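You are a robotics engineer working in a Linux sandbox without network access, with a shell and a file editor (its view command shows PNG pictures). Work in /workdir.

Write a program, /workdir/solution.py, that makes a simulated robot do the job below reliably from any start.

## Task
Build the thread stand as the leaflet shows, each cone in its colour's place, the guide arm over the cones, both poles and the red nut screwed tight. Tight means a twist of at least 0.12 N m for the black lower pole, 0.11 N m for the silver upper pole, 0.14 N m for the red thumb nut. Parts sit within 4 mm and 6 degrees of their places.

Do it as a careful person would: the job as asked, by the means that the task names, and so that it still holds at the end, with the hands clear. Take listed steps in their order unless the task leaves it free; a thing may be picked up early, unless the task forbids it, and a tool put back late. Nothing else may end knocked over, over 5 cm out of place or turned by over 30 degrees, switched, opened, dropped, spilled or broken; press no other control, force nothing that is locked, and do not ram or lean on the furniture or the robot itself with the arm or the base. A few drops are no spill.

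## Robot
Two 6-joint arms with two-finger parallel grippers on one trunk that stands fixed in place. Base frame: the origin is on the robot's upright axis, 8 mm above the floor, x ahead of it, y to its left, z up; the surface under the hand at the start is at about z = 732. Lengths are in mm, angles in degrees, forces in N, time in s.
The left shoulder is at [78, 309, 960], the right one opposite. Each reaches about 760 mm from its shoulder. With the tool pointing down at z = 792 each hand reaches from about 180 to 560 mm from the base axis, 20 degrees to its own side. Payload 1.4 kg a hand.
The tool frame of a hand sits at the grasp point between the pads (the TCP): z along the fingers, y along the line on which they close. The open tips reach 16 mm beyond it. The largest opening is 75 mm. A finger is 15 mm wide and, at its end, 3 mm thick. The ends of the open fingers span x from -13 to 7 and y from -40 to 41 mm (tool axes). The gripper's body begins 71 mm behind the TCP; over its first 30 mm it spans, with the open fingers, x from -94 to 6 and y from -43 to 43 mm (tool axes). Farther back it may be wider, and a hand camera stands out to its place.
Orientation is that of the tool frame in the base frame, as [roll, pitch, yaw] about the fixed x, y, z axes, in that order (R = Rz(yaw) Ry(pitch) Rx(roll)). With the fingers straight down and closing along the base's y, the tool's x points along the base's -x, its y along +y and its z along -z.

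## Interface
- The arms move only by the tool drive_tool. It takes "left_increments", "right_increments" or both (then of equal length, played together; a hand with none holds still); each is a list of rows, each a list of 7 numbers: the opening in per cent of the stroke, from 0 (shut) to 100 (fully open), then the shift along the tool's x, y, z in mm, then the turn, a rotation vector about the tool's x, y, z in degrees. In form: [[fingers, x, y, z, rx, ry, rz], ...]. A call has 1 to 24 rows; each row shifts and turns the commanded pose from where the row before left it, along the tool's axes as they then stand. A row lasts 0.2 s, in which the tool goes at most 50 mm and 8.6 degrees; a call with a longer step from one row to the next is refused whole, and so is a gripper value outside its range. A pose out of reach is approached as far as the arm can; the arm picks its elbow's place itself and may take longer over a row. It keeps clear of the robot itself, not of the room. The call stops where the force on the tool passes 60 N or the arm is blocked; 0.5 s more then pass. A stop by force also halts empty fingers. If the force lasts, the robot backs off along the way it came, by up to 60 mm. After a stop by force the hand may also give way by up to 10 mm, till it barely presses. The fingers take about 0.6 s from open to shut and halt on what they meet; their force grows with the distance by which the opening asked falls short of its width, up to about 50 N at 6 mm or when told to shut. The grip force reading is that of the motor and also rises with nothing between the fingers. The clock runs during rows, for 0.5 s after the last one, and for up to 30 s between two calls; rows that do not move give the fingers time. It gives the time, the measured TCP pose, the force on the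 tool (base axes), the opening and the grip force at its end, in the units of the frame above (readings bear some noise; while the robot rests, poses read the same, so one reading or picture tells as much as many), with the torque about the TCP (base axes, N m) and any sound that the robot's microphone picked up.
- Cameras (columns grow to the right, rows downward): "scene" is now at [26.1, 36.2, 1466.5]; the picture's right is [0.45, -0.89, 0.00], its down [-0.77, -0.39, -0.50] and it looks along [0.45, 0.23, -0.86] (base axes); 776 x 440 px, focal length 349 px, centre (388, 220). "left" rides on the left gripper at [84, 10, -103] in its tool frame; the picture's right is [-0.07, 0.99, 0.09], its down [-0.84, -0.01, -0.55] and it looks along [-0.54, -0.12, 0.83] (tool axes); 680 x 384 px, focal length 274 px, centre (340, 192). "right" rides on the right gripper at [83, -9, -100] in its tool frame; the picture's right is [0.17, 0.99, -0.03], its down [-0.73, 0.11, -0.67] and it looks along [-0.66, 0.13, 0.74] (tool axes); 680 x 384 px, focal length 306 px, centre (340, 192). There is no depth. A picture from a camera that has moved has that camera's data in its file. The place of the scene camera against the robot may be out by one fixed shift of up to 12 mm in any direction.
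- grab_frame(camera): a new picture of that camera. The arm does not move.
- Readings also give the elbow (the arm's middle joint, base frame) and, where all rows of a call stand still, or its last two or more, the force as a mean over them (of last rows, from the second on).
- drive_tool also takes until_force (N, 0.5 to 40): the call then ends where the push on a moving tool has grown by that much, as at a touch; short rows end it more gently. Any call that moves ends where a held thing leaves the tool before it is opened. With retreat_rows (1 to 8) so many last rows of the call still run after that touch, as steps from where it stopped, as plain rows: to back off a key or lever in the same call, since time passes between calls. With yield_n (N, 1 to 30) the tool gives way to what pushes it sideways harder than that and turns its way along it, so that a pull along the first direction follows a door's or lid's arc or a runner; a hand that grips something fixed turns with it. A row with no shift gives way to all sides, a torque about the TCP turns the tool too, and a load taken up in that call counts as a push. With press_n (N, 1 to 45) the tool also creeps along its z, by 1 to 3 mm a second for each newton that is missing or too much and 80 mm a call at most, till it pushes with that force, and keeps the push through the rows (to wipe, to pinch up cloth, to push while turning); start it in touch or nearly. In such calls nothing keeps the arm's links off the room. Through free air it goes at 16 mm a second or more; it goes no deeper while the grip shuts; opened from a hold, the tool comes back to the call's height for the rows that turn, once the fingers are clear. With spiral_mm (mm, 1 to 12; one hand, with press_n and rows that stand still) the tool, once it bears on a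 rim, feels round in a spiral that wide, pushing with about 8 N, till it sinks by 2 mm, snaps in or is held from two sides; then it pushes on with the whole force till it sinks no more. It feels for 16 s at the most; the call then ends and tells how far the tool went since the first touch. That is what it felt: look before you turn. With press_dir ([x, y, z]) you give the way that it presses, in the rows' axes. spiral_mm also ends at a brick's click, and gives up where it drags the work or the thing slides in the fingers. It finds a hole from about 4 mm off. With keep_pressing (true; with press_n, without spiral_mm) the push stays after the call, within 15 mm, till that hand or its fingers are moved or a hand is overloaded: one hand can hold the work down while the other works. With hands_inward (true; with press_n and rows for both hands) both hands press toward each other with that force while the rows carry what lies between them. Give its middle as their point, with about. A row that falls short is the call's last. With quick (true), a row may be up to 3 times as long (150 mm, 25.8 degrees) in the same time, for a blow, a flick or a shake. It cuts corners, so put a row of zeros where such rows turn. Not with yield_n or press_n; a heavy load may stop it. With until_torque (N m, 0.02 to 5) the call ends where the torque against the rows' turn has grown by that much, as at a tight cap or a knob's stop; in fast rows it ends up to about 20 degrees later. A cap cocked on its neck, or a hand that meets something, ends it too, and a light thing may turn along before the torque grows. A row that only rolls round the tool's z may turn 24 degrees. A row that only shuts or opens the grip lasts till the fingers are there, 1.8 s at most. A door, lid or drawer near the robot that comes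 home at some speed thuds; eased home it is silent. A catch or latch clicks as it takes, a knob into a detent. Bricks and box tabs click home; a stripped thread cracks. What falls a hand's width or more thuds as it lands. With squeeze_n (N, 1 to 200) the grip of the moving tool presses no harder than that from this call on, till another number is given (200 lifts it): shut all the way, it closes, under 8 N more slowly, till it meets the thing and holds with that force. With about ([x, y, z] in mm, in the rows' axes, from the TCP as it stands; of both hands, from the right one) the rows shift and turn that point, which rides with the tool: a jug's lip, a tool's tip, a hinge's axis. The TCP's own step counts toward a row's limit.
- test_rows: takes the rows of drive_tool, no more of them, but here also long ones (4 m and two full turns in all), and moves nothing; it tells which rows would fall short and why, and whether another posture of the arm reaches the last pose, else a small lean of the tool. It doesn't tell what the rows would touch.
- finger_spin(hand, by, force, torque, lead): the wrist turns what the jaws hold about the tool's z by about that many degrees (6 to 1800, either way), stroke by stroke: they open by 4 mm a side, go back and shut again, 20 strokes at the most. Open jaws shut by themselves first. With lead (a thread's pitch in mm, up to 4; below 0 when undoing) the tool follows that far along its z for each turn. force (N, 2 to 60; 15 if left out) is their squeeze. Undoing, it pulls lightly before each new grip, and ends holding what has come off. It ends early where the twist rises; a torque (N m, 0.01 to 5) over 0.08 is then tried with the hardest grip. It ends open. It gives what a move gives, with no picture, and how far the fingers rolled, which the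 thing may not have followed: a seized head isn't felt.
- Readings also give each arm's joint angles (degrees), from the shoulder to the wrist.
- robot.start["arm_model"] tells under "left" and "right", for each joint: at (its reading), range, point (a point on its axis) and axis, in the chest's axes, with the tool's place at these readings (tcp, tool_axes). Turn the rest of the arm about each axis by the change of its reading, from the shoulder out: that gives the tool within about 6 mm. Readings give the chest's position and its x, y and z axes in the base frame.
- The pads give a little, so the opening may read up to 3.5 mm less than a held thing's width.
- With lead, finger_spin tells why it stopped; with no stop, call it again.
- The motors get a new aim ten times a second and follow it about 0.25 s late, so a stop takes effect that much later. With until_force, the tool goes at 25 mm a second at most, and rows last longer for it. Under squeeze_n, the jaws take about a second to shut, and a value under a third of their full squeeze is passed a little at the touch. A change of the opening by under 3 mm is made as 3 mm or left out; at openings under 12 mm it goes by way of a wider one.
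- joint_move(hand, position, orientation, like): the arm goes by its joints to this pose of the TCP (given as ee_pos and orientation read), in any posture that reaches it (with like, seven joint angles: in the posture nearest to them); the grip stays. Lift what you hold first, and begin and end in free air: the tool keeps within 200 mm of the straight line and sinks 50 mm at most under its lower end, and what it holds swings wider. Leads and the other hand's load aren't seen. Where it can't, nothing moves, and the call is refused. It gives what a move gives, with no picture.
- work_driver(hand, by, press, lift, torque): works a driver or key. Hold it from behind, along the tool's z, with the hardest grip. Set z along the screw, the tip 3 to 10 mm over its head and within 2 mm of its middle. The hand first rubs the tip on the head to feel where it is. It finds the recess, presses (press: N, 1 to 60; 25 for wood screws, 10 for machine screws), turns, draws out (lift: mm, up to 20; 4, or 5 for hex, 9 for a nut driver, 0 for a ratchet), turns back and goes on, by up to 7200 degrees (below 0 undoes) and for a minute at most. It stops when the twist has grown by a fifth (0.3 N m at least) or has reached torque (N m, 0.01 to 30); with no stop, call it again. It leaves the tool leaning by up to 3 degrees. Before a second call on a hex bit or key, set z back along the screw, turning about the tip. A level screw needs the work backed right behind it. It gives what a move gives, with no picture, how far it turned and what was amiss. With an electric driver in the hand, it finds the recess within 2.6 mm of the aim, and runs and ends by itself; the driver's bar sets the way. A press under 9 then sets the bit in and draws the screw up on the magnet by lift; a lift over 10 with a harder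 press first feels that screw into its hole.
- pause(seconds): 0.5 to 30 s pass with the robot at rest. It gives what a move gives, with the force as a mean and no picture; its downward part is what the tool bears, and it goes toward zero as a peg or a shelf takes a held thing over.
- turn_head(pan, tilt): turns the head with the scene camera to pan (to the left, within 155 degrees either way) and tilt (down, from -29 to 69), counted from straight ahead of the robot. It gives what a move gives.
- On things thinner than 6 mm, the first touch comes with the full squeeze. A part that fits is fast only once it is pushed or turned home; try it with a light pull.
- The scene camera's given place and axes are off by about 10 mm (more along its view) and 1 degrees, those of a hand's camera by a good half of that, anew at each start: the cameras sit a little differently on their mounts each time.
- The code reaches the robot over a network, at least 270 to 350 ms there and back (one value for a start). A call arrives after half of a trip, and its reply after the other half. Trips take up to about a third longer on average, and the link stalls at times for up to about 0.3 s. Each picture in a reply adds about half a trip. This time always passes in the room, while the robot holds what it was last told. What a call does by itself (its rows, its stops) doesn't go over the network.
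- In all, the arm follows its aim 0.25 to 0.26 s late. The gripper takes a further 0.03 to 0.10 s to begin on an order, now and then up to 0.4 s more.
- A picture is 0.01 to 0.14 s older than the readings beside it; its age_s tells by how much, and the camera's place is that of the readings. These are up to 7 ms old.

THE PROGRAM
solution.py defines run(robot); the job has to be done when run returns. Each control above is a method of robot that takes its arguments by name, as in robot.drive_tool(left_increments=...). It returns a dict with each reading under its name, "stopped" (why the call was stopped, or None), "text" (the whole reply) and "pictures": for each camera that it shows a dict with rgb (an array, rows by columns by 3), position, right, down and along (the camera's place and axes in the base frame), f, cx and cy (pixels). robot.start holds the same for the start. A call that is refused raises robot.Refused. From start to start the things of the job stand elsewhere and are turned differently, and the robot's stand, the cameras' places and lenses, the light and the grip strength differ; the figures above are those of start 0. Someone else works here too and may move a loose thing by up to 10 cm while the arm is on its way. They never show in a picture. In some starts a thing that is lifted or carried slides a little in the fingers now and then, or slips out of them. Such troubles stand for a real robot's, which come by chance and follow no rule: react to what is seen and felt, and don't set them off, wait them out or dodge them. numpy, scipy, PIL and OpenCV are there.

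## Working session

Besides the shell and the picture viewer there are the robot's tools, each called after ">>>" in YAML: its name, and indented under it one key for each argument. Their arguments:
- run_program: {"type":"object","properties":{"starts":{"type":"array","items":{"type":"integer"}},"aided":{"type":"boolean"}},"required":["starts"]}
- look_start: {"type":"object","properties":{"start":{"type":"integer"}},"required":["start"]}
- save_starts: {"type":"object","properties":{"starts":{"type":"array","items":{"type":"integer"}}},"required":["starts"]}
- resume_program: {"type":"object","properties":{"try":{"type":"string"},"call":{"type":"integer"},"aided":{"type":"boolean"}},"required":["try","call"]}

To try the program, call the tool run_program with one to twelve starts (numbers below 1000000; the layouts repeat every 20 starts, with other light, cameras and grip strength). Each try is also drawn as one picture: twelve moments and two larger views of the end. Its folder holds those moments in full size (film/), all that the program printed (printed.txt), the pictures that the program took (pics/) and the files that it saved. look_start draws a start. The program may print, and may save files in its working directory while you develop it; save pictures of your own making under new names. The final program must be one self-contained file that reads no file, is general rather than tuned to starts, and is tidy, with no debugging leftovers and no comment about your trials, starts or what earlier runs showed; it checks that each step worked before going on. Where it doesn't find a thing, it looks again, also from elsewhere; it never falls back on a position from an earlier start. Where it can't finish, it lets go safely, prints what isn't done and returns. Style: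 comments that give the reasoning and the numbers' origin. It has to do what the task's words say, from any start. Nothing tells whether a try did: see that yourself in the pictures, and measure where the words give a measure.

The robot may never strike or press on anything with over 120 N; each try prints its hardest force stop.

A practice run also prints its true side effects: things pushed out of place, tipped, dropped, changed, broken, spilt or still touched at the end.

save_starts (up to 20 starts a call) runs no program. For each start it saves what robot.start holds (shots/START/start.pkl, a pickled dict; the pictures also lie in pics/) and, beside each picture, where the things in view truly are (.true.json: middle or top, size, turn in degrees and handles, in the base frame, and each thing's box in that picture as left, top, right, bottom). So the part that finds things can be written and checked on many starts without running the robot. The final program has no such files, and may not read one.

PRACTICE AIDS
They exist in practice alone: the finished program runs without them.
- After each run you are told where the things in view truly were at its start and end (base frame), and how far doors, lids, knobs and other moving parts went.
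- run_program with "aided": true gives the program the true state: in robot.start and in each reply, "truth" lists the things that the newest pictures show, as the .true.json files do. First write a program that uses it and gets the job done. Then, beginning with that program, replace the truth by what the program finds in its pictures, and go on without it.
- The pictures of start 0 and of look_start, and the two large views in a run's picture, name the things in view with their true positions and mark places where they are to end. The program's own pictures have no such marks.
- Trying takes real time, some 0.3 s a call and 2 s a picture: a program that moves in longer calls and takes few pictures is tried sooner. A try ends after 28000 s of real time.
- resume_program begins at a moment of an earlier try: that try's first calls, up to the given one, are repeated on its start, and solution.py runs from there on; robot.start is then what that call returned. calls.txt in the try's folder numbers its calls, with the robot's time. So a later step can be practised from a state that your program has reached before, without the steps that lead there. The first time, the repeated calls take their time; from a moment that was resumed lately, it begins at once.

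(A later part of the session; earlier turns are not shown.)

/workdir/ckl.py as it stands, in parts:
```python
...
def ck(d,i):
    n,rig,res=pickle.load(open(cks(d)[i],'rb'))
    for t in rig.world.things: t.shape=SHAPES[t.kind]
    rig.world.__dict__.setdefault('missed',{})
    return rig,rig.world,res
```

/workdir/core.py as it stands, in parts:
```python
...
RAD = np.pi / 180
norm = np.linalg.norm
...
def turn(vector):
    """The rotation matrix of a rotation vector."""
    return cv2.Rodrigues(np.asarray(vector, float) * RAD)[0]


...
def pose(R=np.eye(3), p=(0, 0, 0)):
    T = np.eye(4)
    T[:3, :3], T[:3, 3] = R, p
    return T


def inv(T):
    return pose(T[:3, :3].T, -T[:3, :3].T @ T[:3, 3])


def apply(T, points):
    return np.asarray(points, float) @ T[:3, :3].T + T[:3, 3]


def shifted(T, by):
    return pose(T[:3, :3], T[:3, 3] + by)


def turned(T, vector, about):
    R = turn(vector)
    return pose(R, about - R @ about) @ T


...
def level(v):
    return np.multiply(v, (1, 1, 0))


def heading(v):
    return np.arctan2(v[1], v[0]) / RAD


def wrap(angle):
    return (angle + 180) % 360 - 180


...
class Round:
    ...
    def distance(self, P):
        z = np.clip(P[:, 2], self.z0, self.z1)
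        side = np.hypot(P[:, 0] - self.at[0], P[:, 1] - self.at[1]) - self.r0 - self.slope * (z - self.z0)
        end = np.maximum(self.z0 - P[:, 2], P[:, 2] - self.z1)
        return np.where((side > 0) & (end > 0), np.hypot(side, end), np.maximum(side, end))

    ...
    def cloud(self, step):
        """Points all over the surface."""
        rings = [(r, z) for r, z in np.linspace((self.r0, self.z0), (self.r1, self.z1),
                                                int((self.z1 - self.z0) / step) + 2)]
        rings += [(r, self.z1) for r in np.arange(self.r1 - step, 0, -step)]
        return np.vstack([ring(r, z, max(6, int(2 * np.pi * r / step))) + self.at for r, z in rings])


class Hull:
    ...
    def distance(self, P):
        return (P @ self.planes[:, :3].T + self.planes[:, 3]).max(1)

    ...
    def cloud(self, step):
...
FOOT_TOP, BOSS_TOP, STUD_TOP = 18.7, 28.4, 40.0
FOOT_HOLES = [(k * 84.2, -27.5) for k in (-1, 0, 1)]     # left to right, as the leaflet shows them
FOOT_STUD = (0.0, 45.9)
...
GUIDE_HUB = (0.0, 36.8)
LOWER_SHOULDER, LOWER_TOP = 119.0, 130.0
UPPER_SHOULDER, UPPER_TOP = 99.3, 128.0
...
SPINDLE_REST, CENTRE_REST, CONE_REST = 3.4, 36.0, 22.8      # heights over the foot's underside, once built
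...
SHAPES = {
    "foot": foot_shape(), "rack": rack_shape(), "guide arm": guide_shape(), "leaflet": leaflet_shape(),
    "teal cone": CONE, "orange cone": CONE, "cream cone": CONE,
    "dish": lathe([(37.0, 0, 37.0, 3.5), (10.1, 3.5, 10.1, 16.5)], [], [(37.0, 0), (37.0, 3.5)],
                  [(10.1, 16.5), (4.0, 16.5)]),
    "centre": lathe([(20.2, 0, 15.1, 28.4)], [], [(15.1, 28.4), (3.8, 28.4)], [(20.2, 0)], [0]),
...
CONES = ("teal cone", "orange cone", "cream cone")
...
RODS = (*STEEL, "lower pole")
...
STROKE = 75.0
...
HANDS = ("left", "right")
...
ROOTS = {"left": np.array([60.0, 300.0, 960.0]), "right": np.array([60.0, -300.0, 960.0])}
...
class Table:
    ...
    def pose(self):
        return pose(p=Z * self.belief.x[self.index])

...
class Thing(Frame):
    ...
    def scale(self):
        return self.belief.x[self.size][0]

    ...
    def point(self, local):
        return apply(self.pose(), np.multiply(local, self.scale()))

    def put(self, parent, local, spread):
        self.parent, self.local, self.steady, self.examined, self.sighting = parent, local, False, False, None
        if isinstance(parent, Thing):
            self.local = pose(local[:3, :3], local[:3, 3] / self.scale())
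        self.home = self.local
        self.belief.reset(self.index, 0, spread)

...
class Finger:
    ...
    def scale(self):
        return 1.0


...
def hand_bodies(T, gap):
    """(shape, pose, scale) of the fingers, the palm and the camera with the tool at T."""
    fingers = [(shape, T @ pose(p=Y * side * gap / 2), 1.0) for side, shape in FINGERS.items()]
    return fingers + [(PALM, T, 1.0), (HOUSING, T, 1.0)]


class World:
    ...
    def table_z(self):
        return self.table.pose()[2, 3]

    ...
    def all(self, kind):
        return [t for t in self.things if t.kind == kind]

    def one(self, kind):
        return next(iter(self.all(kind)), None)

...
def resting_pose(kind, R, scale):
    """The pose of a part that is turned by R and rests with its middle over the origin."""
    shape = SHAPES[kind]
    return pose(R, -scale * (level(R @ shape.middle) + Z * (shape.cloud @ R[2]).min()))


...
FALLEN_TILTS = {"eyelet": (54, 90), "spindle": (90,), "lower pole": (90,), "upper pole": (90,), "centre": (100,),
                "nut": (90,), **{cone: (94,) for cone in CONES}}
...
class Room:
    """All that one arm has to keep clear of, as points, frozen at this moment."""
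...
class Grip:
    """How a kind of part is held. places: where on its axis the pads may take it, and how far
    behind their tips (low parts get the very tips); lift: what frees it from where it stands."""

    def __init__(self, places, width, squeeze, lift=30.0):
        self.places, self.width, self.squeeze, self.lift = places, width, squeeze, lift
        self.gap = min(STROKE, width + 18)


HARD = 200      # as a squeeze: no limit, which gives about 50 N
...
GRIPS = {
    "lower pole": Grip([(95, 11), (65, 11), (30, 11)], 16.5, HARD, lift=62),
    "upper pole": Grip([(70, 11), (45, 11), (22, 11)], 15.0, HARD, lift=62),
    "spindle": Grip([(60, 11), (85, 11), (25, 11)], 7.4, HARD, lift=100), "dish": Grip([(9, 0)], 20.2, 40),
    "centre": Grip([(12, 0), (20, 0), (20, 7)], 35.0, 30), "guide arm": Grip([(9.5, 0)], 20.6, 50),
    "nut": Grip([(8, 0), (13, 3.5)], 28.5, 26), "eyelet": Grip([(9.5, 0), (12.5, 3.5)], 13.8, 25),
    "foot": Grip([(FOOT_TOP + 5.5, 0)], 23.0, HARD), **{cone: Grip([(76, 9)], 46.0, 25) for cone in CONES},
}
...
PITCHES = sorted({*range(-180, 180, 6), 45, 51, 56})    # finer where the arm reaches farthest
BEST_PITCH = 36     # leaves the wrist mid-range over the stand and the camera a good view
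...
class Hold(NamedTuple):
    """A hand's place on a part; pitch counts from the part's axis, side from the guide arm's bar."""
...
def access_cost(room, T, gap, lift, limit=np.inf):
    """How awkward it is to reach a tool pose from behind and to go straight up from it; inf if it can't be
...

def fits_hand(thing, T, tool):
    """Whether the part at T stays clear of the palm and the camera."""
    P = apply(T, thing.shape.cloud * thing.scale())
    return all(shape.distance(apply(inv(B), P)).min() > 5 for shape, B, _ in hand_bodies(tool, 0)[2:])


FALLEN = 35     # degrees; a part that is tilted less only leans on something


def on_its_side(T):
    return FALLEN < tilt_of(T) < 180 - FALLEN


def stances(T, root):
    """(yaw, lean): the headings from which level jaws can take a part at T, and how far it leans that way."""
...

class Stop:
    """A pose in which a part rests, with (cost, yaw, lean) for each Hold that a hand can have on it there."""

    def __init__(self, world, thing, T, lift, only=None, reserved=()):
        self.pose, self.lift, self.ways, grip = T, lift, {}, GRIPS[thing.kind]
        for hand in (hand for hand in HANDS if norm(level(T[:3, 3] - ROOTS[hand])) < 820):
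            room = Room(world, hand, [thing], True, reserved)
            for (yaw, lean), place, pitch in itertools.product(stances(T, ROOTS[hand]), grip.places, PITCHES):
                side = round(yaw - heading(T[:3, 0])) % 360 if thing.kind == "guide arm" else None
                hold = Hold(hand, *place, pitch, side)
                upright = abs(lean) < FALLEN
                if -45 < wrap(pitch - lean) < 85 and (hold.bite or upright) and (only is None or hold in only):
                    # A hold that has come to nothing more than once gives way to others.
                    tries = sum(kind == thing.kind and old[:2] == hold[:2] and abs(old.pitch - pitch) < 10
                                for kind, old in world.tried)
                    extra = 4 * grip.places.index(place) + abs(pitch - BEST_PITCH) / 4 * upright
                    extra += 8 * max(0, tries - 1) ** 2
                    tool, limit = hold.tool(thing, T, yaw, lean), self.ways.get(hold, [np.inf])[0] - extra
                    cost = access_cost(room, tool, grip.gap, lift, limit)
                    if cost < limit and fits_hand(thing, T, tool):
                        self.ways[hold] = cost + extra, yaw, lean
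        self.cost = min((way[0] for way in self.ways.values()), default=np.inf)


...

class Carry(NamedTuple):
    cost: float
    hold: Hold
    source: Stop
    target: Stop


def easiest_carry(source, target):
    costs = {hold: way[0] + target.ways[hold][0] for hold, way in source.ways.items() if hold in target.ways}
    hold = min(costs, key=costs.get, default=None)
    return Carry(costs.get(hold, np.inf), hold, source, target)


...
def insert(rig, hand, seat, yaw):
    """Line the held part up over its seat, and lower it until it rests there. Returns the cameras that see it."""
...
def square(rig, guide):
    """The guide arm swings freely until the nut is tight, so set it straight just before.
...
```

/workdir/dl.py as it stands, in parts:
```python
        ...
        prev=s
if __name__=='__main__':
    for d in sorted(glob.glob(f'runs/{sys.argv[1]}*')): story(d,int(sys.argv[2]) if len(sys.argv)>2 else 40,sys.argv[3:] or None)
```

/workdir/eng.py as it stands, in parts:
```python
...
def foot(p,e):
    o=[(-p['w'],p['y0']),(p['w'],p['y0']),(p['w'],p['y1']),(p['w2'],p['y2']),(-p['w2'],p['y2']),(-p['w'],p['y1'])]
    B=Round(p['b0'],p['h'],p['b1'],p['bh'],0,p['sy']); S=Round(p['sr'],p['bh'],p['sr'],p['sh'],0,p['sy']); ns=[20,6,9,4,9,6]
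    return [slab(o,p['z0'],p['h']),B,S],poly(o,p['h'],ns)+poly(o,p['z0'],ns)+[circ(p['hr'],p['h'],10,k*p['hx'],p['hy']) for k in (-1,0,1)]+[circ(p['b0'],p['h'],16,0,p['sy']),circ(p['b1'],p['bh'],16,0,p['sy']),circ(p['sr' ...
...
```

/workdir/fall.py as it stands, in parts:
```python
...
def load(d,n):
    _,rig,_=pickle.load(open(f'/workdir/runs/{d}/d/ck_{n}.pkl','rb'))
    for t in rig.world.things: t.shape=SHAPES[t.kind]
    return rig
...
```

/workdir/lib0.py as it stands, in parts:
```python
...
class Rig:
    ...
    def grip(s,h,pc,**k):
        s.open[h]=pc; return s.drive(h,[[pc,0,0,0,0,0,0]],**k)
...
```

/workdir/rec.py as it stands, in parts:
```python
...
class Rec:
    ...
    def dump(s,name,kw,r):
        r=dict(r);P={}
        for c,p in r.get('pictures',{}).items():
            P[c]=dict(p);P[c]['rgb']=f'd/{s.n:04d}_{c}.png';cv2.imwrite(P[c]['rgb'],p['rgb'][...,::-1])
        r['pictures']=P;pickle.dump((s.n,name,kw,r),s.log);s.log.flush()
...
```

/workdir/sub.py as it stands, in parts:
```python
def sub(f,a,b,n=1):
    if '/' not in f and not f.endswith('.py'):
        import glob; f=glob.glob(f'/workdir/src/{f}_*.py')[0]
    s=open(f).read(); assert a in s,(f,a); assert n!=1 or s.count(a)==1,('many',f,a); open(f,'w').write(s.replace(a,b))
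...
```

```bash
cd /workdir && for d in runs/0[34]*_start*; do [ -f $d/d/out.txt ] && echo -n "$(basename $d):$(ls $d/d/ck_*.pkl 2>/dev/null | wc -l) "; done; echo; cat ckl.py | cut -c1-200; grep -n "def resting_pose" -A22 src/*.py | cut -d- -f3- | cut -c1-140; grep -n "FALLEN_TILTS =" -A3 src/*.py; grep -n "def touches" -A8 src/*.py | cut -c1-150; grep -n "def loose_parts" -A4 src/*.py; grep -n "def tool_turn" -A6 src/*.py; grep -n "def hand_bodies" -A12 src/*.py;  grep -n "def arm_bodies" -A12 src/*.py
```

```text
042_start535:9 042_start541:7 042_start545:7 042_start555:8 043_start555:2 044_start555:2 046_start555:9 046_start561:8 046_start564:8 046_start579:8 
import sys; sys.path.insert(0,'/workdir')
from dv import *
def cks(d): return sorted(glob.glob(f'/workdir/runs/{d}/d/ck_*.pkl'),key=lambda f:int(f.split('_')[-1][:-4]))
def ck(d,i):
    n,rig,res=pickle.load(open(cks(d)[i],'rb'))
    for t in rig.world.things: t.shape=SHAPES[t.kind]
    rig.world.__dict__.setdefault('missed',{})
    return rig,rig.world,res
src/e_find.py:150:def resting_pose(kind, R, scale):
    """The pose of a part that is turned by R and rests with its middle over the origin."""
    shape = SHAPES[kind]
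    return pose(R, -scale * (level(R @ shape.middle) + Z * (shape.cloud @ R[2]).min()))


# How far a fallen part's axis is from upright, by its profile; an eyelet also rests on stem and rim.
FALLEN_TILTS = {"eyelet": (54, 90), "spindle": (90,), "lower pole": (90,), "upper pole": (90,), "centre": (100,),
                "nut": (90,), **{cone: (94,) for cone in CONES}}


def resting_turns(kind, fallen):
    """The ways a part can be turned as it rests on a level face."""
    if kind in CARRIERS:
        turns = [turn(Z * yaw) for yaw in range(0, 360, 6)]
    else:
        turns = [np.eye(3)]
        if fallen:
            turns += [turn(X * 180)] * (kind in ("eyelet", "nut", "centre"))
            turns += [turn(Z * yaw) @ turn(X * tilt)
                      for tilt in FALLEN_TILTS.get(kind, ()) for yaw in range(0, 360, 15)]
    return turns

src/e_find.py:157:FALLEN_TILTS = {"eyelet": (54, 90), "spindle": (90,), "lower pole": (90,), "upper pole": (90,), "centre": (100,),
src/e_find.py-158-                "nut": (90,), **{cone: (94,) for cone in CONES}}
src/e_find.py-159-
src/e_find.py-160-
src/e_find.py:215:def touches(thing, carrier):
src/e_find.py-216-    return carrier.shape.distance(apply(inv(carrier.pose()), thing.point(thing.shape.cloud))).min() < 2
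src/e_find.py-217-
src/e_find.py-218-
src/e_find.py-219-def overlaps_others(world, thing):
src/e_find.py-220-    P = thing.point(thing.shape.cloud[::3])
src/e_find.py-221-    return any(t is not thing and t.kind not in CARRIERS
src/e_find.py-222-               and t.shape.distance(apply(inv(t.pose()), P) / t.scale()).min() < -5 for t in world.things)
src/e_find.py-223-
src/e_find.py:211:def loose_parts(world):
src/e_find.py-212-    return [t for t in world.things if t.parent is world.table and t.kind not in ("foot", "rack", "leaflet")]
src/e_find.py-213-
src/e_find.py-214-
src/e_find.py-215-def touches(thing, carrier):
src/c_kin.py:75:def tool_turn(yaw, pitch):
src/c_kin.py-76-    """Fingers closing level and leaning by pitch from straight down, toward the heading yaw."""
src/c_kin.py-77-    return turn(Z * yaw) @ turn(-Y * pitch) @ POINTING_DOWN
src/c_kin.py-78-
src/c_kin.py-79-
src/c_kin.py-80-def yaw_of(T):
src/c_kin.py-81-    return heading(T[:3, 1]) - 90
src/d_world.py:85:def hand_bodies(T, gap):
src/d_world.py-86-    """(shape, pose, scale) of the fingers, the palm and the camera with the tool at T."""
src/d_world.py-87-    fingers = [(shape, T @ pose(p=Y * side * gap / 2), 1.0) for side, shape in FINGERS.items()]
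src/d_world.py-88-    return fingers + [(PALM, T, 1.0), (HOUSING, T, 1.0)]
src/d_world.py-89-
src/d_world.py-90-
src/d_world.py-91-class World:
src/d_world.py-92-    """The belief, the bodies that it is about, and the fitting of pictures to them."""
src/d_world.py-93-    FOUND = 0.55        # a fit in the right place finds 0.7 to 1 of its edges, one in clutter about 0.3
src/d_world.py-94-
src/d_world.py-95-    def __init__(self, start):
src/d_world.py-96-        self.belief = belief = Belief()
src/d_world.py-97-        self.table, self.head = Table(belief), Head(belief)
src/d_world.py:148:    def arm_bodies(self, hand, q=None, gap=None):
src/d_world.py-149-        arm = self.arms[hand]
src/d_world.py-150-        frames = arm.frames(q)
src/d_world.py-151-        return (hand_bodies(frames[6], arm.gap if gap is None else gap)
src/d_world.py-152-                + [(WRIST, frames[3], 1.0), (FOREARM, frames[2], 1.0), (UPPER_ARM, frames[1], 1.0)])
src/d_world.py-153-
src/d_world.py-154-    def robot_bodies(self, hands=HANDS):
src/d_world.py-155-        return [body for hand in hands for body in self.arm_bodies(hand)] + [(TRUNK, np.eye(4), 1.0)]
src/d_world.py-156-
src/d_world.py-157-    def view(self, name, picture):
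src/d_world.py-158-        read = camera_pose(picture)
src/d_world.py-159-        if name == "scene":
src/d_world.py-160-            self.head.read = read
```

```bash
cd /workdir && sed -n 1,175p src/d_world.py
```

```text
# ----------------------------------------------------------------------------
# Pictures.
# ----------------------------------------------------------------------------
class View:
    """One picture, with the camera frame that took it."""

    def __init__(self, picture, camera):
        self.camera, self.f = camera, float(picture["f"])
        self.centre = np.array([picture["cx"], picture["cy"]]) - 0.5       # pixel centres lie on whole numbers
        self.rgb = np.asarray(picture["rgb"], np.float32)
        self.smooth = cv2.GaussianBlur(self.rgb, (0, 0), 0.6)
        self.size = np.array(self.rgb.shape[1::-1])
        # An edge must stand out from the camera's grain, which most neighbours differ by.
        self.grain = max(1.0, float(np.median(norm(self.smooth[::3, 2::3] - self.smooth[::3, :-2:3], axis=2))))
        self.maps, self.tones, self.changed, self.found = None, None, None, []

    def project(self, P, C=None):
        C = self.camera.pose() if C is None else C
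        local = (P - C[:3, 3]) @ C[:3, :3]
        return local[..., :2] / np.maximum(local[..., 2:], 1.0) * self.f + self.centre

    def inside(self, uv, border=4):
        return ((uv > border) & (uv < self.size - 1 - border)).all(-1)

    def on_plane(self, uv, z):
        """Where the rays through these pixels meet a level plane."""
        C = self.camera.pose()
        flat = (np.asarray(uv, float) - self.centre) / self.f
        ray = np.concatenate([flat, np.ones_like(flat[..., :1])], -1) @ C[:3, :3].T
        return C[:3, 3] + ray * (z - C[2, 3]) / np.minimum(ray[..., 2:], -1e-3)

    def edge_maps(self):
        """For eight directions, how clearly an edge crosses each pixel that way (0 to 1)."""
        if self.maps is None:
            soft = cv2.GaussianBlur(self.rgb, (0, 0), 1.0)
            gx, gy = cv2.Sobel(soft, -1, 1, 0, scale=1 / 8), cv2.Sobel(soft, -1, 0, 1, scale=1 / 8)
            xx, xy, yy = (np.einsum("ijk,ijk->ij", a, b) for a, b in ((gx, gx), (gx, gy), (gy, gy)))
            power = xx + yy + 1e-6
            strength = np.sqrt(power) / (np.sqrt(power) + 2 * self.grain) * power / (power + 0.3 * self.grain ** 2)
            c, s = (xx - yy) / power, 2 * xy / power
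            self.maps = np.array([cv2.GaussianBlur(strength * np.maximum(c * np.cos(a) + s * np.sin(a), 0) ** 2,
                                                   (0, 0), 0.8) for a in np.arange(8, dtype=np.float32) * np.pi / 4])
        return self.maps

    def nearest_edges(self, uv, normals, reach):
        """For each point, how far along its normal the likeliest edge is, and a weight for it."""
        along = np.arange(-2.5 * reach - 2, 2.5 * reach + 2.01, 0.5)
        line = uv[:, None] + along[:, None] * normals[:, None]
        beside = normals[:, None, ::-1] * [1, -1]
        profile = np.mean([cv2.remap(self.smooth, (line + k * beside).astype(np.float32), None, cv2.INTER_LINEAR,
                                     borderMode=cv2.BORDER_REPLICATE) for k in (-1, 0, 1)], axis=0)
        slope = norm(profile[:, 4:] - profile[:, :-4], axis=2) / self.grain
        left, mid, right, along = slope[:, :-2], slope[:, 1:-1], slope[:, 2:], along[3:-3]
        merit = (mid > left) * (mid >= right) * (mid > 1.8) * np.minimum(mid, 12) * np.exp(-0.5 * (along / reach) ** 2)
        best = np.arange(len(uv)), merit.argmax(1)
        left, mid, right, found = left[best], mid[best], right[best], merit[best] > 0
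        offset = along[best[1]] + 0.25 * (left - right) / np.minimum(left - 2 * mid + right, -1e-6)
        return np.where(found, offset, 0), np.where(found, np.minimum(mid / 7, 1), 0)


class Outline:
    """The visible edge points of a body in one picture, in the body's frame."""

    def __init__(self, body, view, points, tangents, sure):
        self.body, self.view, self.points, self.tangents, self.sure = body, view, points, tangents, sure

    def predict(self, C, camera_twists):
        """Pixels, normals, and how the pixels move with the state (n x 2 x state)."""
        body, view = self.body, self.view
        T = body.pose()
        P = apply(T, self.points * body.scale())
        uv = view.project(P, C)
        normals = unit(view.project(P + 0.1 * self.tangents @ T[:3, :3].T, C) - uv)[:, ::-1] * [1, -1]
        depth = np.maximum((P - C[:3, 3]) @ C[:3, 2], 1.0)
        per_mm = (view.f * C[:3, :2].T - (uv - view.centre)[:, :, None] * C[:3, 2]) / depth[:, None, None]
        J = np.concatenate([per_mm, np.cross(P[:, None], per_mm)], 2).reshape(-1, 6) @ (body.twists() - camera_twists)
        J = J.reshape(len(P), 2, -1)
        if body.size is not None:
            J[:, :, body.size[0]] = np.einsum("nij,nj->ni", per_mm, P - body.root().pose()[:3, 3])
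        return uv, normals, J


def hand_bodies(T, gap):
    """(shape, pose, scale) of the fingers, the palm and the camera with the tool at T."""
    fingers = [(shape, T @ pose(p=Y * side * gap / 2), 1.0) for side, shape in FINGERS.items()]
    return fingers + [(PALM, T, 1.0), (HOUSING, T, 1.0)]


class World:
    """The belief, the bodies that it is about, and the fitting of pictures to them."""
    FOUND = 0.55        # a fit in the right place finds 0.7 to 1 of its edges, one in clutter about 0.3

    def __init__(self, start):
        self.belief = belief = Belief()
        self.table, self.head = Table(belief), Head(belief)
        self.size = belief.add([1.0], [0.025])
        self.leaflet_size = belief.add([1.0], [0.0])
        self.arms = {hand: Arm(belief, hand, start) for hand in HANDS}
        # The spreads of the cameras' places are the task's figures.
        self.cameras = {"scene": Frame(self.head, np.eye(4), [7, 7, 11, 0.8, 0.8, 0.8])}
        for hand, arm in self.arms.items():
            mount = inv(read_pose(start, hand)) @ camera_pose(start["pictures"][hand])
            self.cameras[hand] = Frame(arm, mount, [4, 4, 4, 0.4, 0.4, 0.4])
        self.things = []
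        self.missed = {}            # for a kind, the body of the one that was last missed
        self.phantoms = []          # (kind, place) of dismissed finds
        self.tried = []             # (kind, Hold) of each grasp since a part was last seated
        self.unseen_height = 120.0  # hands stay this far over the table until the survey is done
        self.backdrop = None        # an earlier picture from the head
        self.table_patches = []     # outlines of where the head has seen the table's grey

    def table_z(self):
        return self.table.pose()[2, 3]

    def add(self, kind, parent, local, spread):
        self.things.append(Thing(kind, self.leaflet_size if kind == "leaflet" else self.size, parent, local, spread))
        return self.things[-1]

    def forget(self, thing):
        for rider in [t for t in self.things if t.parent is thing]:
            self.forget(rider)
        self.things.remove(thing)
        self.belief.reset(thing.index, 0, np.zeros(6))
        self.belief.free += list(thing.index)

    def miss(self, thing):
        """Forget a thing that has left its place."""
        self.missed[thing.kind] = thing.shape, thing.pose(), thing.scale()
        self.forget(thing)

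    def dismiss(self, thing):
        """Forget a find that a closer look didn't bear out, and don't be fooled by it again."""
        self.phantoms.append((thing.kind, thing.point(thing.shape.middle)))
        if thing in self.things:
            self.forget(thing)

    def all(self, kind):
        return [t for t in self.things if t.kind == kind]

    def one(self, kind):
        return next(iter(self.all(kind)), None)

    def held(self, hand):
        return next((t for t in self.things if t.parent is self.arms[hand]), None)

    def arm_bodies(self, hand, q=None, gap=None):
        arm = self.arms[hand]
        frames = arm.frames(q)
        return (hand_bodies(frames[6], arm.gap if gap is None else gap)
                + [(WRIST, frames[3], 1.0), (FOREARM, frames[2], 1.0), (UPPER_ARM, frames[1], 1.0)])

    def robot_bodies(self, hands=HANDS):
        return [body for hand in hands for body in self.arm_bodies(hand)] + [(TRUNK, np.eye(4), 1.0)]

    def view(self, name, picture):
        read = camera_pose(picture)
        if name == "scene":
            self.head.read = read
        else:
            self.arms[name].moved_to(read @ inv(self.cameras[name].local))
        return View(picture, self.cameras[name])

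    def blockers(self, hands=HANDS):
        """All that can hide an edge: (shape, inverse pose, scale, thing or None)."""
        return ([(t.shape, inv(t.pose()), t.scale(), t) for t in self.things]
                + [(shape, inv(T), 1.0, None) for shape, T, _ in self.robot_bodies(hands)])

    def visible(self, P, eye, blockers, owner=None):
        """Which points the eye sees. Other bodies are grown, since their edges confuse too."""
        seen = np.ones(len(P), bool)
        middle = P.mean(0)
        width, way = norm(P - middle, axis=1).max(), unit(middle - eye)
        for shape, into, scale, thing in blockers:
```

```bash
cd /workdir && sed -n '/^class Thing/,$p' src/c_kin.py | head -90; sed -n '/^def keep_up/,/^def [a-z_]*(/p' src/e_find.py | head -70; grep -n "phantoms" src/*.py
```

```text
class Thing(Frame):
    """A part of the kit: on the table, on another part or in a hand."""

    def __init__(self, kind, size, parent, local, spread):
        super().__init__(parent, local, spread)
        self.kind, self.shape, self.size = kind, SHAPES[kind], size
        self.axis = np.array([*{"guide arm": GUIDE_HUB, "foot": FOOT_STUD}.get(kind, (0, 0)), 0.0])     # where it mates
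        self.shown = 0.0        # share of its edges that the last picture should have shown
        self.match = None       # share of those that it did show; None if out of sight
        self.support = 0.0      # the same with its faint edges counted in
        self.steady = False     # a hand's camera has seen it since it last moved
        self.examined = False   # and the face that it rests on has been checked
        self.sighting = None    # the head's picture in which it turned up
        self.built = False
        self.home = local       # where it was last put, on its parent
        self.twist = None       # N m to which it has been screwed tight

    def scale(self):
        return self.belief.x[self.size][0]

    def relative(self):
        T = super().relative()
        if isinstance(self.parent, Thing):
            T[:3, 3] *= self.scale()
        return T

    def root(self):
        return self.parent.root() if isinstance(self.parent, Thing) else self

    def point(self, local):
        return apply(self.pose(), np.multiply(local, self.scale()))

    def put(self, parent, local, spread):
        self.parent, self.local, self.steady, self.examined, self.sighting = parent, local, False, False, None
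        if isinstance(parent, Thing):
            self.local = pose(local[:3, :3], local[:3, 3] / self.scale())
        self.home = self.local
        self.belief.reset(self.index, 0, spread)

    def loosen(self, spread):
        self.belief.loosen(self.index, spread)

    def absorb(self):
        """Take the filter's correction into the pose, so that the next one is small again."""
        self.local = nudged(self.local, self.belief.x[self.index])
        self.belief.x[self.index] = 0

    def doubt(self, pivot, shift, tilt):
        """Independent errors of the pose, as columns: shifts, and turns about a pivot in the parent's frame."""
        errors = np.diag(np.r_[shift, tilt].astype(float))
        errors[:3, 3:] = np.cross(np.diag(tilt) * RAD, self.relative()[:3, 3] - pivot).T
        return errors

    def leeway(self):
        """How it may have moved unnoticed. In a hand it slides down or pivots between the pads;
        on a pin or in a hole it rocks. The guide arm swings and droops, but keeps its height, as a tight part does."""
        if isinstance(self.parent, Arm):
            slide = np.r_[3 * self.parent.pose()[2, :3], 0, 0, 0]
            return np.c_[self.doubt(Z * 8, (1.2, 0.2, 1.2), (0.5, 4, 0.5)), slide]
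        if isinstance(self.parent, Thing):
            pivot = apply(self.relative(), self.axis)
            if self.kind == "guide arm":
                return self.doubt(pivot, (0.5, 0.5, 0.2), (1.5, 0.5, 5))
            return self.doubt(pivot, (0.5, 0.5, 1.5 if self.twist is None else 0.1), (1.5, 1.5, 0))
        return np.diag(lying(3, 4 * (self.spread()[5] > 0)))

    def spread(self):
        return np.sqrt(np.maximum(self.belief.P[self.index, self.index], 0))


class Finger:
    """Rides on the tool; its outline in a picture shows where the camera sits on the hand."""
    size, kind = None, "finger"

    def __init__(self, arm, side):
        self.arm, self.side, self.shape, self.twists = arm, side, FINGERS[side], arm.twists

    def pose(self):
        return self.arm.pose() @ pose(p=Y * self.side * self.arm.gap / 2)

    def scale(self):
        return 1.0


def lying(shift, spin=0.0, height=0.1, tilt=0.0):
    """Standard deviations for a thing that rests on a level face."""
    return np.array([shift, shift, height, tilt, tilt, spin])
def keep_up(world, view):
    """Track the known things in a picture. One that doesn't match is looked for close by. A loose
    one is forgotten if its colour has gone too: someone has moved it, or it never was there."""
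    if view.camera.parent is world.head and any(t.built for t in world.things):
        follow_stand(world, view)
    found = world.track(view)
    for thing in list(world.things):
        if thing.match is None or thing.shown < 0.3:
            continue
        if isinstance(thing.parent, Arm):
            if (found or thing.parent is view.camera.parent) and thing.support < 0.85 and refit(world, view, thing):
                found.append(thing)
            if thing in found and thing.kind in RODS and tilt_of(thing.pose()) < 15:
                follow_slide(world, view, thing)
        elif thing.kind == "guide arm" and thing.built and thing in found:
            # The nut lifts its drooping bar. A fit that is off by the bar's thickness still matches half its edges.
            if thing.support < 0.8 and view.camera.parent is not world.head:
                refit(world, view, thing)
        elif thing.kind == "rack" and thing in found:
            # One that has slid along its own edges still matches half of them.
            if thing.support < 0.8 and view.camera.parent is world.head:
                relocate(world, view, thing)
        elif found and thing not in found and (thing.parent is not world.table or in_plain_view(view, thing)):
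            if refit(world, view, thing):
                found.append(thing)
            elif thing.kind in ("foot", "rack"):
                relocate(world, view, thing)
            elif thing.parent is world.table and not has_colour(world, view, thing):
                world.miss(thing)
    return found
src/d_world.py:108:        self.phantoms = []          # (kind, place) of dismissed finds
src/d_world.py:135:        self.phantoms.append((thing.kind, thing.point(thing.shape.middle)))
src/e_find.py:260:    return any(kind == thing.kind and norm(middle - place) < 15 for kind, place in world.phantoms)
src/g_look.py:129:            world.phantoms.clear()      # one of them may have been real
```

```bash
cd /workdir && cat sub.py | head -20; cat > /tmp/e1.py <<'EOF'
import sys; sys.path.insert(0,'/workdir')
def sub(f,a,b):
    p='/workdir/src/'+f;s=open(p).read();assert s.count(a)==1,(f,a,s.count(a));open(p,'w').write(s.replace(a,b))
sub('h_plan.py','''    behind their tips (low parts get the very tips); lift: what frees it from where it stands."""

    def __init__(self, places, width, squeeze, lift=30.0):
        self.places, self.width, self.squeeze, self.lift = places, width, squeeze, lift
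''','''    behind their tips (low parts get the very tips); lift: what frees it from where it stands;
    makeshifts: more places, only good enough to fetch it out of a corner."""

    def __init__(self, places, width, squeeze, lift=30.0, makeshifts=()):
        self.places, self.width, self.squeeze, self.lift, self.makeshifts = places, width, squeeze, lift, makeshifts
''')
sub('h_plan.py','''16.5, HARD, lift=62),''','''16.5, HARD, 62, [(110, 11), (10, 11)]),''')
sub('h_plan.py','''15.0, HARD, lift=62),''','''15.0, HARD, 62, [(90, 11), (8, 11)]),''')
sub('h_plan.py','''7.4, HARD, lift=100), "dish": Grip([(9, 0)], 20.2, 40),''','''7.4, HARD, 100, [(97, 11), (43, 11), (8, 11)]),''')
sub('h_plan.py','''    "foot": Grip([(FOOT_TOP + 5.5, 0)], 23.0, HARD), **{cone: Grip([(76, 9)], 46.0, 25) for cone in CONES},''',
'''    "foot": Grip([(FOOT_TOP + 5.5, 0)], 23.0, HARD), "dish": Grip([(9, 0)], 20.2, 40),
    **{cone: Grip([(76, 9)], 46.0, 25, 30, [(85, 4), (62, 4), (40, 4), (20, 4)]) for cone in CONES},''')
sub('h_plan.py','''def fits_hand(thing, T, tool):
    """Whether the part at T stays clear of the palm and the camera."""
    P = apply(T, thing.shape.cloud * thing.scale())
    return all(shape.distance(apply(inv(B), P)).min() > 5 for shape, B, _ in hand_bodies(tool, 0)[2:])
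''','''def fits_hand(thing, T, tool):
    """Whether the part at T stays clear of the palm and the camera."""
    P = apply(T, thing.shape.cloud * thing.scale())
    return all(shape.distance(apply(inv(B), P)).min() > 5 for shape, B, _ in hand_bodies(tool, 0)[2:])


def least_gap(thing, T, tool):
    """The opening that lets the fingers pass all of the part at T that they overlap, with 3.5 mm a side."""
    x, y, z = apply(inv(tool) @ T, thing.shape.cloud * thing.scale()).T
    return 7 + 2 * np.abs(y[(z < 18) & (x < 8) & (x > z - 24)]).max(initial=0)       # the finger's outline, plus 3 mm
''')
p='/workdir/src/h_plan.py';s=open(p).read();a=s.index('class Stop:');b=s.index('class Carry')
s=s[:a]+'''class Way(NamedTuple):
    """How a hand gets a Hold on a part: from which stance, how far askew of that, and with what opening."""
    cost: float
    yaw: float
    lean: float
    askew: float
    gap: float


class Stop:
    """A pose in which a part rests, with the easiest Way for each Hold that a hand can have on it there.
    Where it is cornered, the fingers may come barely open and askew: as they shut, they turn it square."""

    def __init__(self, world, thing, T, lift, only=None, reserved=(), cornered=False):
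        self.pose, self.lift, self.ways, grip = T, lift, {}, GRIPS[thing.kind]
        places = [*grip.places, *grip.makeshifts] if cornered or only else grip.places
        widest = 90 if thing.kind in ("eyelet", "centre") else 30       # these two are about as long as wide
        askews = range(-widest, widest + 1, 15) if cornered and on_its_side(T) else [0]
        for hand in (hand for hand in HANDS if norm(level(T[:3, 3] - ROOTS[hand])) < 820):
            room = Room(world, hand, [thing], True, reserved)
            for (yaw, lean), place, pitch, askew in itertools.product(stances(T, ROOTS[hand]), places, PITCHES, askews):
                side = round(yaw - heading(T[:3, 0])) % 360 if thing.kind == "guide arm" else None
                hold = Hold(hand, *place, pitch, side)
                upright = abs(lean) < FALLEN
                if -45 < wrap(pitch - lean) < 85 and (hold.bite or upright) and (only is None or hold in only):
                    # A hold that has come to nothing more than once gives way to others.
                    tries = sum(kind == thing.kind and old[:2] == hold[:2] and abs(old.pitch - pitch) < 10
                                for kind, old in world.tried)
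                    extra = 4 * places.index(place) + abs(pitch - BEST_PITCH) / 4 * upright
                    extra += 8 * max(0, tries - 1) ** 2 + 12 * abs(np.sin(2 * askew * RAD))
                    tool, limit = hold.tool(thing, T, yaw + askew, lean), self.ways.get(hold, [np.inf])[0] - extra
                    gap = least_gap(thing, T, tool) if cornered else grip.gap
                    cost = access_cost(room, tool, gap, lift, limit) if gap <= STROKE else np.inf
                    if cost < limit and fits_hand(thing, T, tool):
                        self.ways[hold] = Way(cost + extra, yaw, lean, askew, gap)
        self.cost = min((way.cost for way in self.ways.values()), default=np.inf)


def present_stop(world, thing, cornered=False):
    """Where a part is now. A lying rod has nothing to be drawn out of."""
    T, lift = thing.pose(), GRIPS[thing.kind].lift
    return Stop(world, thing, T, min(lift, 45) if on_its_side(T) else lift, cornered=cornered)


'''+s[b:]
open(p,'w').write(s)
sub('h_plan.py','way[0] + target.ways[hold][0] for','way.cost + target.ways[hold].cost for')
EOF
python3 /tmp/e1.py && cat src/[a-y]_*.py > core.py
cat > cs.py <<'EOF'
"""how often can a randomly fallen part be gripped?"""
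from ckl import *
import core
core.debug=lambda *a:None
def stage(d,kind):
    rig,w,res=ck(d,3);foot=w.one('foot')
    order=['lower pole','spindle','dish','centre','cream cone','upper pole','guide arm','nut','eyelet'];k=order.index(kind);up=BOSS_TOP+LOWER_SHOULDER
    seats={'lower pole':[(*FOOT_STUD,BOSS_TOP)],'spindle':[(*a,SPINDLE_REST) for a in FOOT_HOLES],'dish':[(*a,FOOT_TOP) for a in FOOT_HOLES],'centre':[(*a,CENTRE_REST) for a in FOOT_HOLES],'cream cone':[(*a,CONE_REST) for a in FOOT_HOLES],'upper pole':[(*FOOT_STUD,up)],'guide arm':[(*np.subtract(FOOT_STUD,GUIDE_HUB),up+UPPER_SHOULDER)],'nut':[(*FOOT_STUD,up+118)],'eyelet':[(*a,up+100) for a in FOOT_HOLES]}
    for kk in order[:k]:
        ts=[t for t in w.things if t.kind==kk or kk in CONES and t.kind in CONES]
        for t,s in zip(ts,seats[kk]): t.put(foot,pose(p=np.array(s)*t.scale()),np.zeros(6));t.built=True
    return rig,w,[foot.point(s) for s in seats[kind]]
def fall(w,t,src,seats,r):
    others=[o for o in w.things if o is not t]
    def gap(T):
        P=apply(T,t.shape.cloud[::2]*t.scale());return min(o.shape.distance(apply(inv(o.pose()),P)/o.scale()).min() for o in others if norm(o.point(o.shape.middle)-T[:3,3])<o.shape.radius+200 or o.kind=='foot')
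    for _ in range(50):
        p=src+(seats[r.integers(len(seats))]-src)*r.uniform(0,1)+r.normal(0,40,3);p[2]=w.table_z()
        R=turn(Z*r.uniform(0,360))@turn(X*(r.choice(FALLEN_TILTS[t.kind]) if t.kind in FALLEN_TILTS and t.kind!='nut' else 0))
        T=shifted(resting_pose(t.kind,R,t.scale()),p)
        if gap(T)>0: break
    d=R[:,0]*r.choice([-1,1]);L=r.exponential(70)
    while L>0 and T[0,3]>230:
        L-=1.5
        if gap(shifted(T,d*1.5))>0: T=shifted(T,d*1.5);continue
        if t.kind in RODS or t.kind in CONES:
            c=[turned(T,Z*s*1.5,apply(T,Z*h)) for h in (0,t.shape.high[2]) for s in (-1,1)]
            c=[shifted(x,-d*.3) for x in c if (apply(x,t.shape.middle)-apply(T,t.shape.middle))@d>0];c=[x for x in c if gap(x)>0]
            if c: T=c[0];L-=3;continue
        break
    return T,gap(T)
if __name__=='__main__':
    out=[]
    for d in sys.argv[2:]:
        for kind in ['lower pole','spindle','dish','centre','cream cone','upper pole','nut','eyelet']:
            rig,w,seats=stage(d,kind);t=w.all(kind)[0];src=t.pose()[:3,3];r=np.random.default_rng(1)
            for i in range(8):
                T,g=fall(w,t,src,seats,r);t.put(w.table,inv(w.table.pose())@T,np.zeros(6))
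                a=present_stop(w,t).cost;t0=time.time();b=a if a<np.inf else present_stop(w,t,True).cost
                out.append((d,kind,T,g,a,b,time.time()-t0))
    pickle.dump(out,open(sys.argv[1],'wb'))
EOF
time (timeout 550 python3 cs.py /tmp/c1.pkl 042_start535 042_start541 042_start545 & timeout 550 python3 cs.py /tmp/c2.pkl 046_start555 046_start564 046_start579; wait)
cat > cs2.py <<'EOF'
from dv import *
o=pickle.load(open('/tmp/c1.pkl','rb'))+pickle.load(open('/tmp/c2.pkl','rb'))
for k in dict.fromkeys(x[1] for x in o):
    s=[x for x in o if x[1]==k];print(k,len(s),'touching',sum(x[3]<2 for x in s),'no grip',sum(x[4]==np.inf for x in s),'still',sum(x[5]==np.inf for x in s),'t %.1f'%max(x[6] for x in s))
EOF
python3 cs2.py
```

```text
def sub(f,a,b,n=1):
    if '/' not in f and not f.endswith('.py'):
        import glob; f=glob.glob(f'/workdir/src/{f}_*.py')[0]
    s=open(f).read(); assert a in s,(f,a); assert n!=1 or s.count(a)==1,('many',f,a); open(f,'w').write(s.replace(a,b))
def cut(f,a,b,new):
    "replace from marker a up to (not including) marker b (None: end)"
    if '/' not in f and not f.endswith('.py'):
        import glob; f=glob.glob(f'/workdir/src/{f}_*.py')[0]
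    s=open(f).read(); i=s.index(a); j=len(s) if b is None else s.index(b,i+1); open(f,'w').write(s[:i]+new+s[j:])
lower pole 48 touching 23 no grip 36 still 20 t 1.1
spindle 48 touching 28 no grip 15 still 6 t 3.0
dish 48 touching 17 no grip 0 still 0 t 0.0
centre 48 touching 14 no grip 10 still 0 t 1.7
cream cone 48 touching 13 no grip 10 still 1 t 1.9
upper pole 48 touching 29 no grip 18 still 7 t 1.3
nut 48 touching 31 no grip 10 still 9 t 1.4
eyelet 48 touching 15 no grip 19 still 6 t 1.0
real	2m11.511s
user	4m15.189s
sys	0m0.194s
```

```bash
cd /workdir && cat > cs3.py <<'EOF'
from cs import *
o=pickle.load(open('/tmp/c1.pkl','rb'))+pickle.load(open('/tmp/c2.pkl','rb'));ims=[]
for d in dict.fromkeys(x[0] for x in o):
    rig,w,_=stage(d,'lower pole');im=np.full((520,900,3),255,np.uint8)
    def draw(P,c,th=1):
        uv=np.c_[(600-P[:,1])*.85,(800-P[:,0])*.85].astype(np.int32);cv2.polylines(im,[cv2.convexHull(uv)],True,c,th)
    for t in w.things:
        for cl in t.shape.clouds: draw(t.point(cl),(150,150,150))
    for _,k,T,g,a,b,_ in [x for x in o if x[0]==d and x[4]==np.inf]:
        draw(apply(T,SHAPES[k].cloud),(0,170,0) if b<np.inf else (0,0,0) if k=='lower pole' else (0,0,255),1+(b==np.inf))
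    cv2.putText(im,d,(5,15),0,.5,(0,0,0));ims.append(im)
cv2.imwrite('m.png',np.vstack([np.hstack(ims[i:i+2]) for i in (0,2,4)]))
EOF
python3 cs3.py
```

```text
(no output)
```

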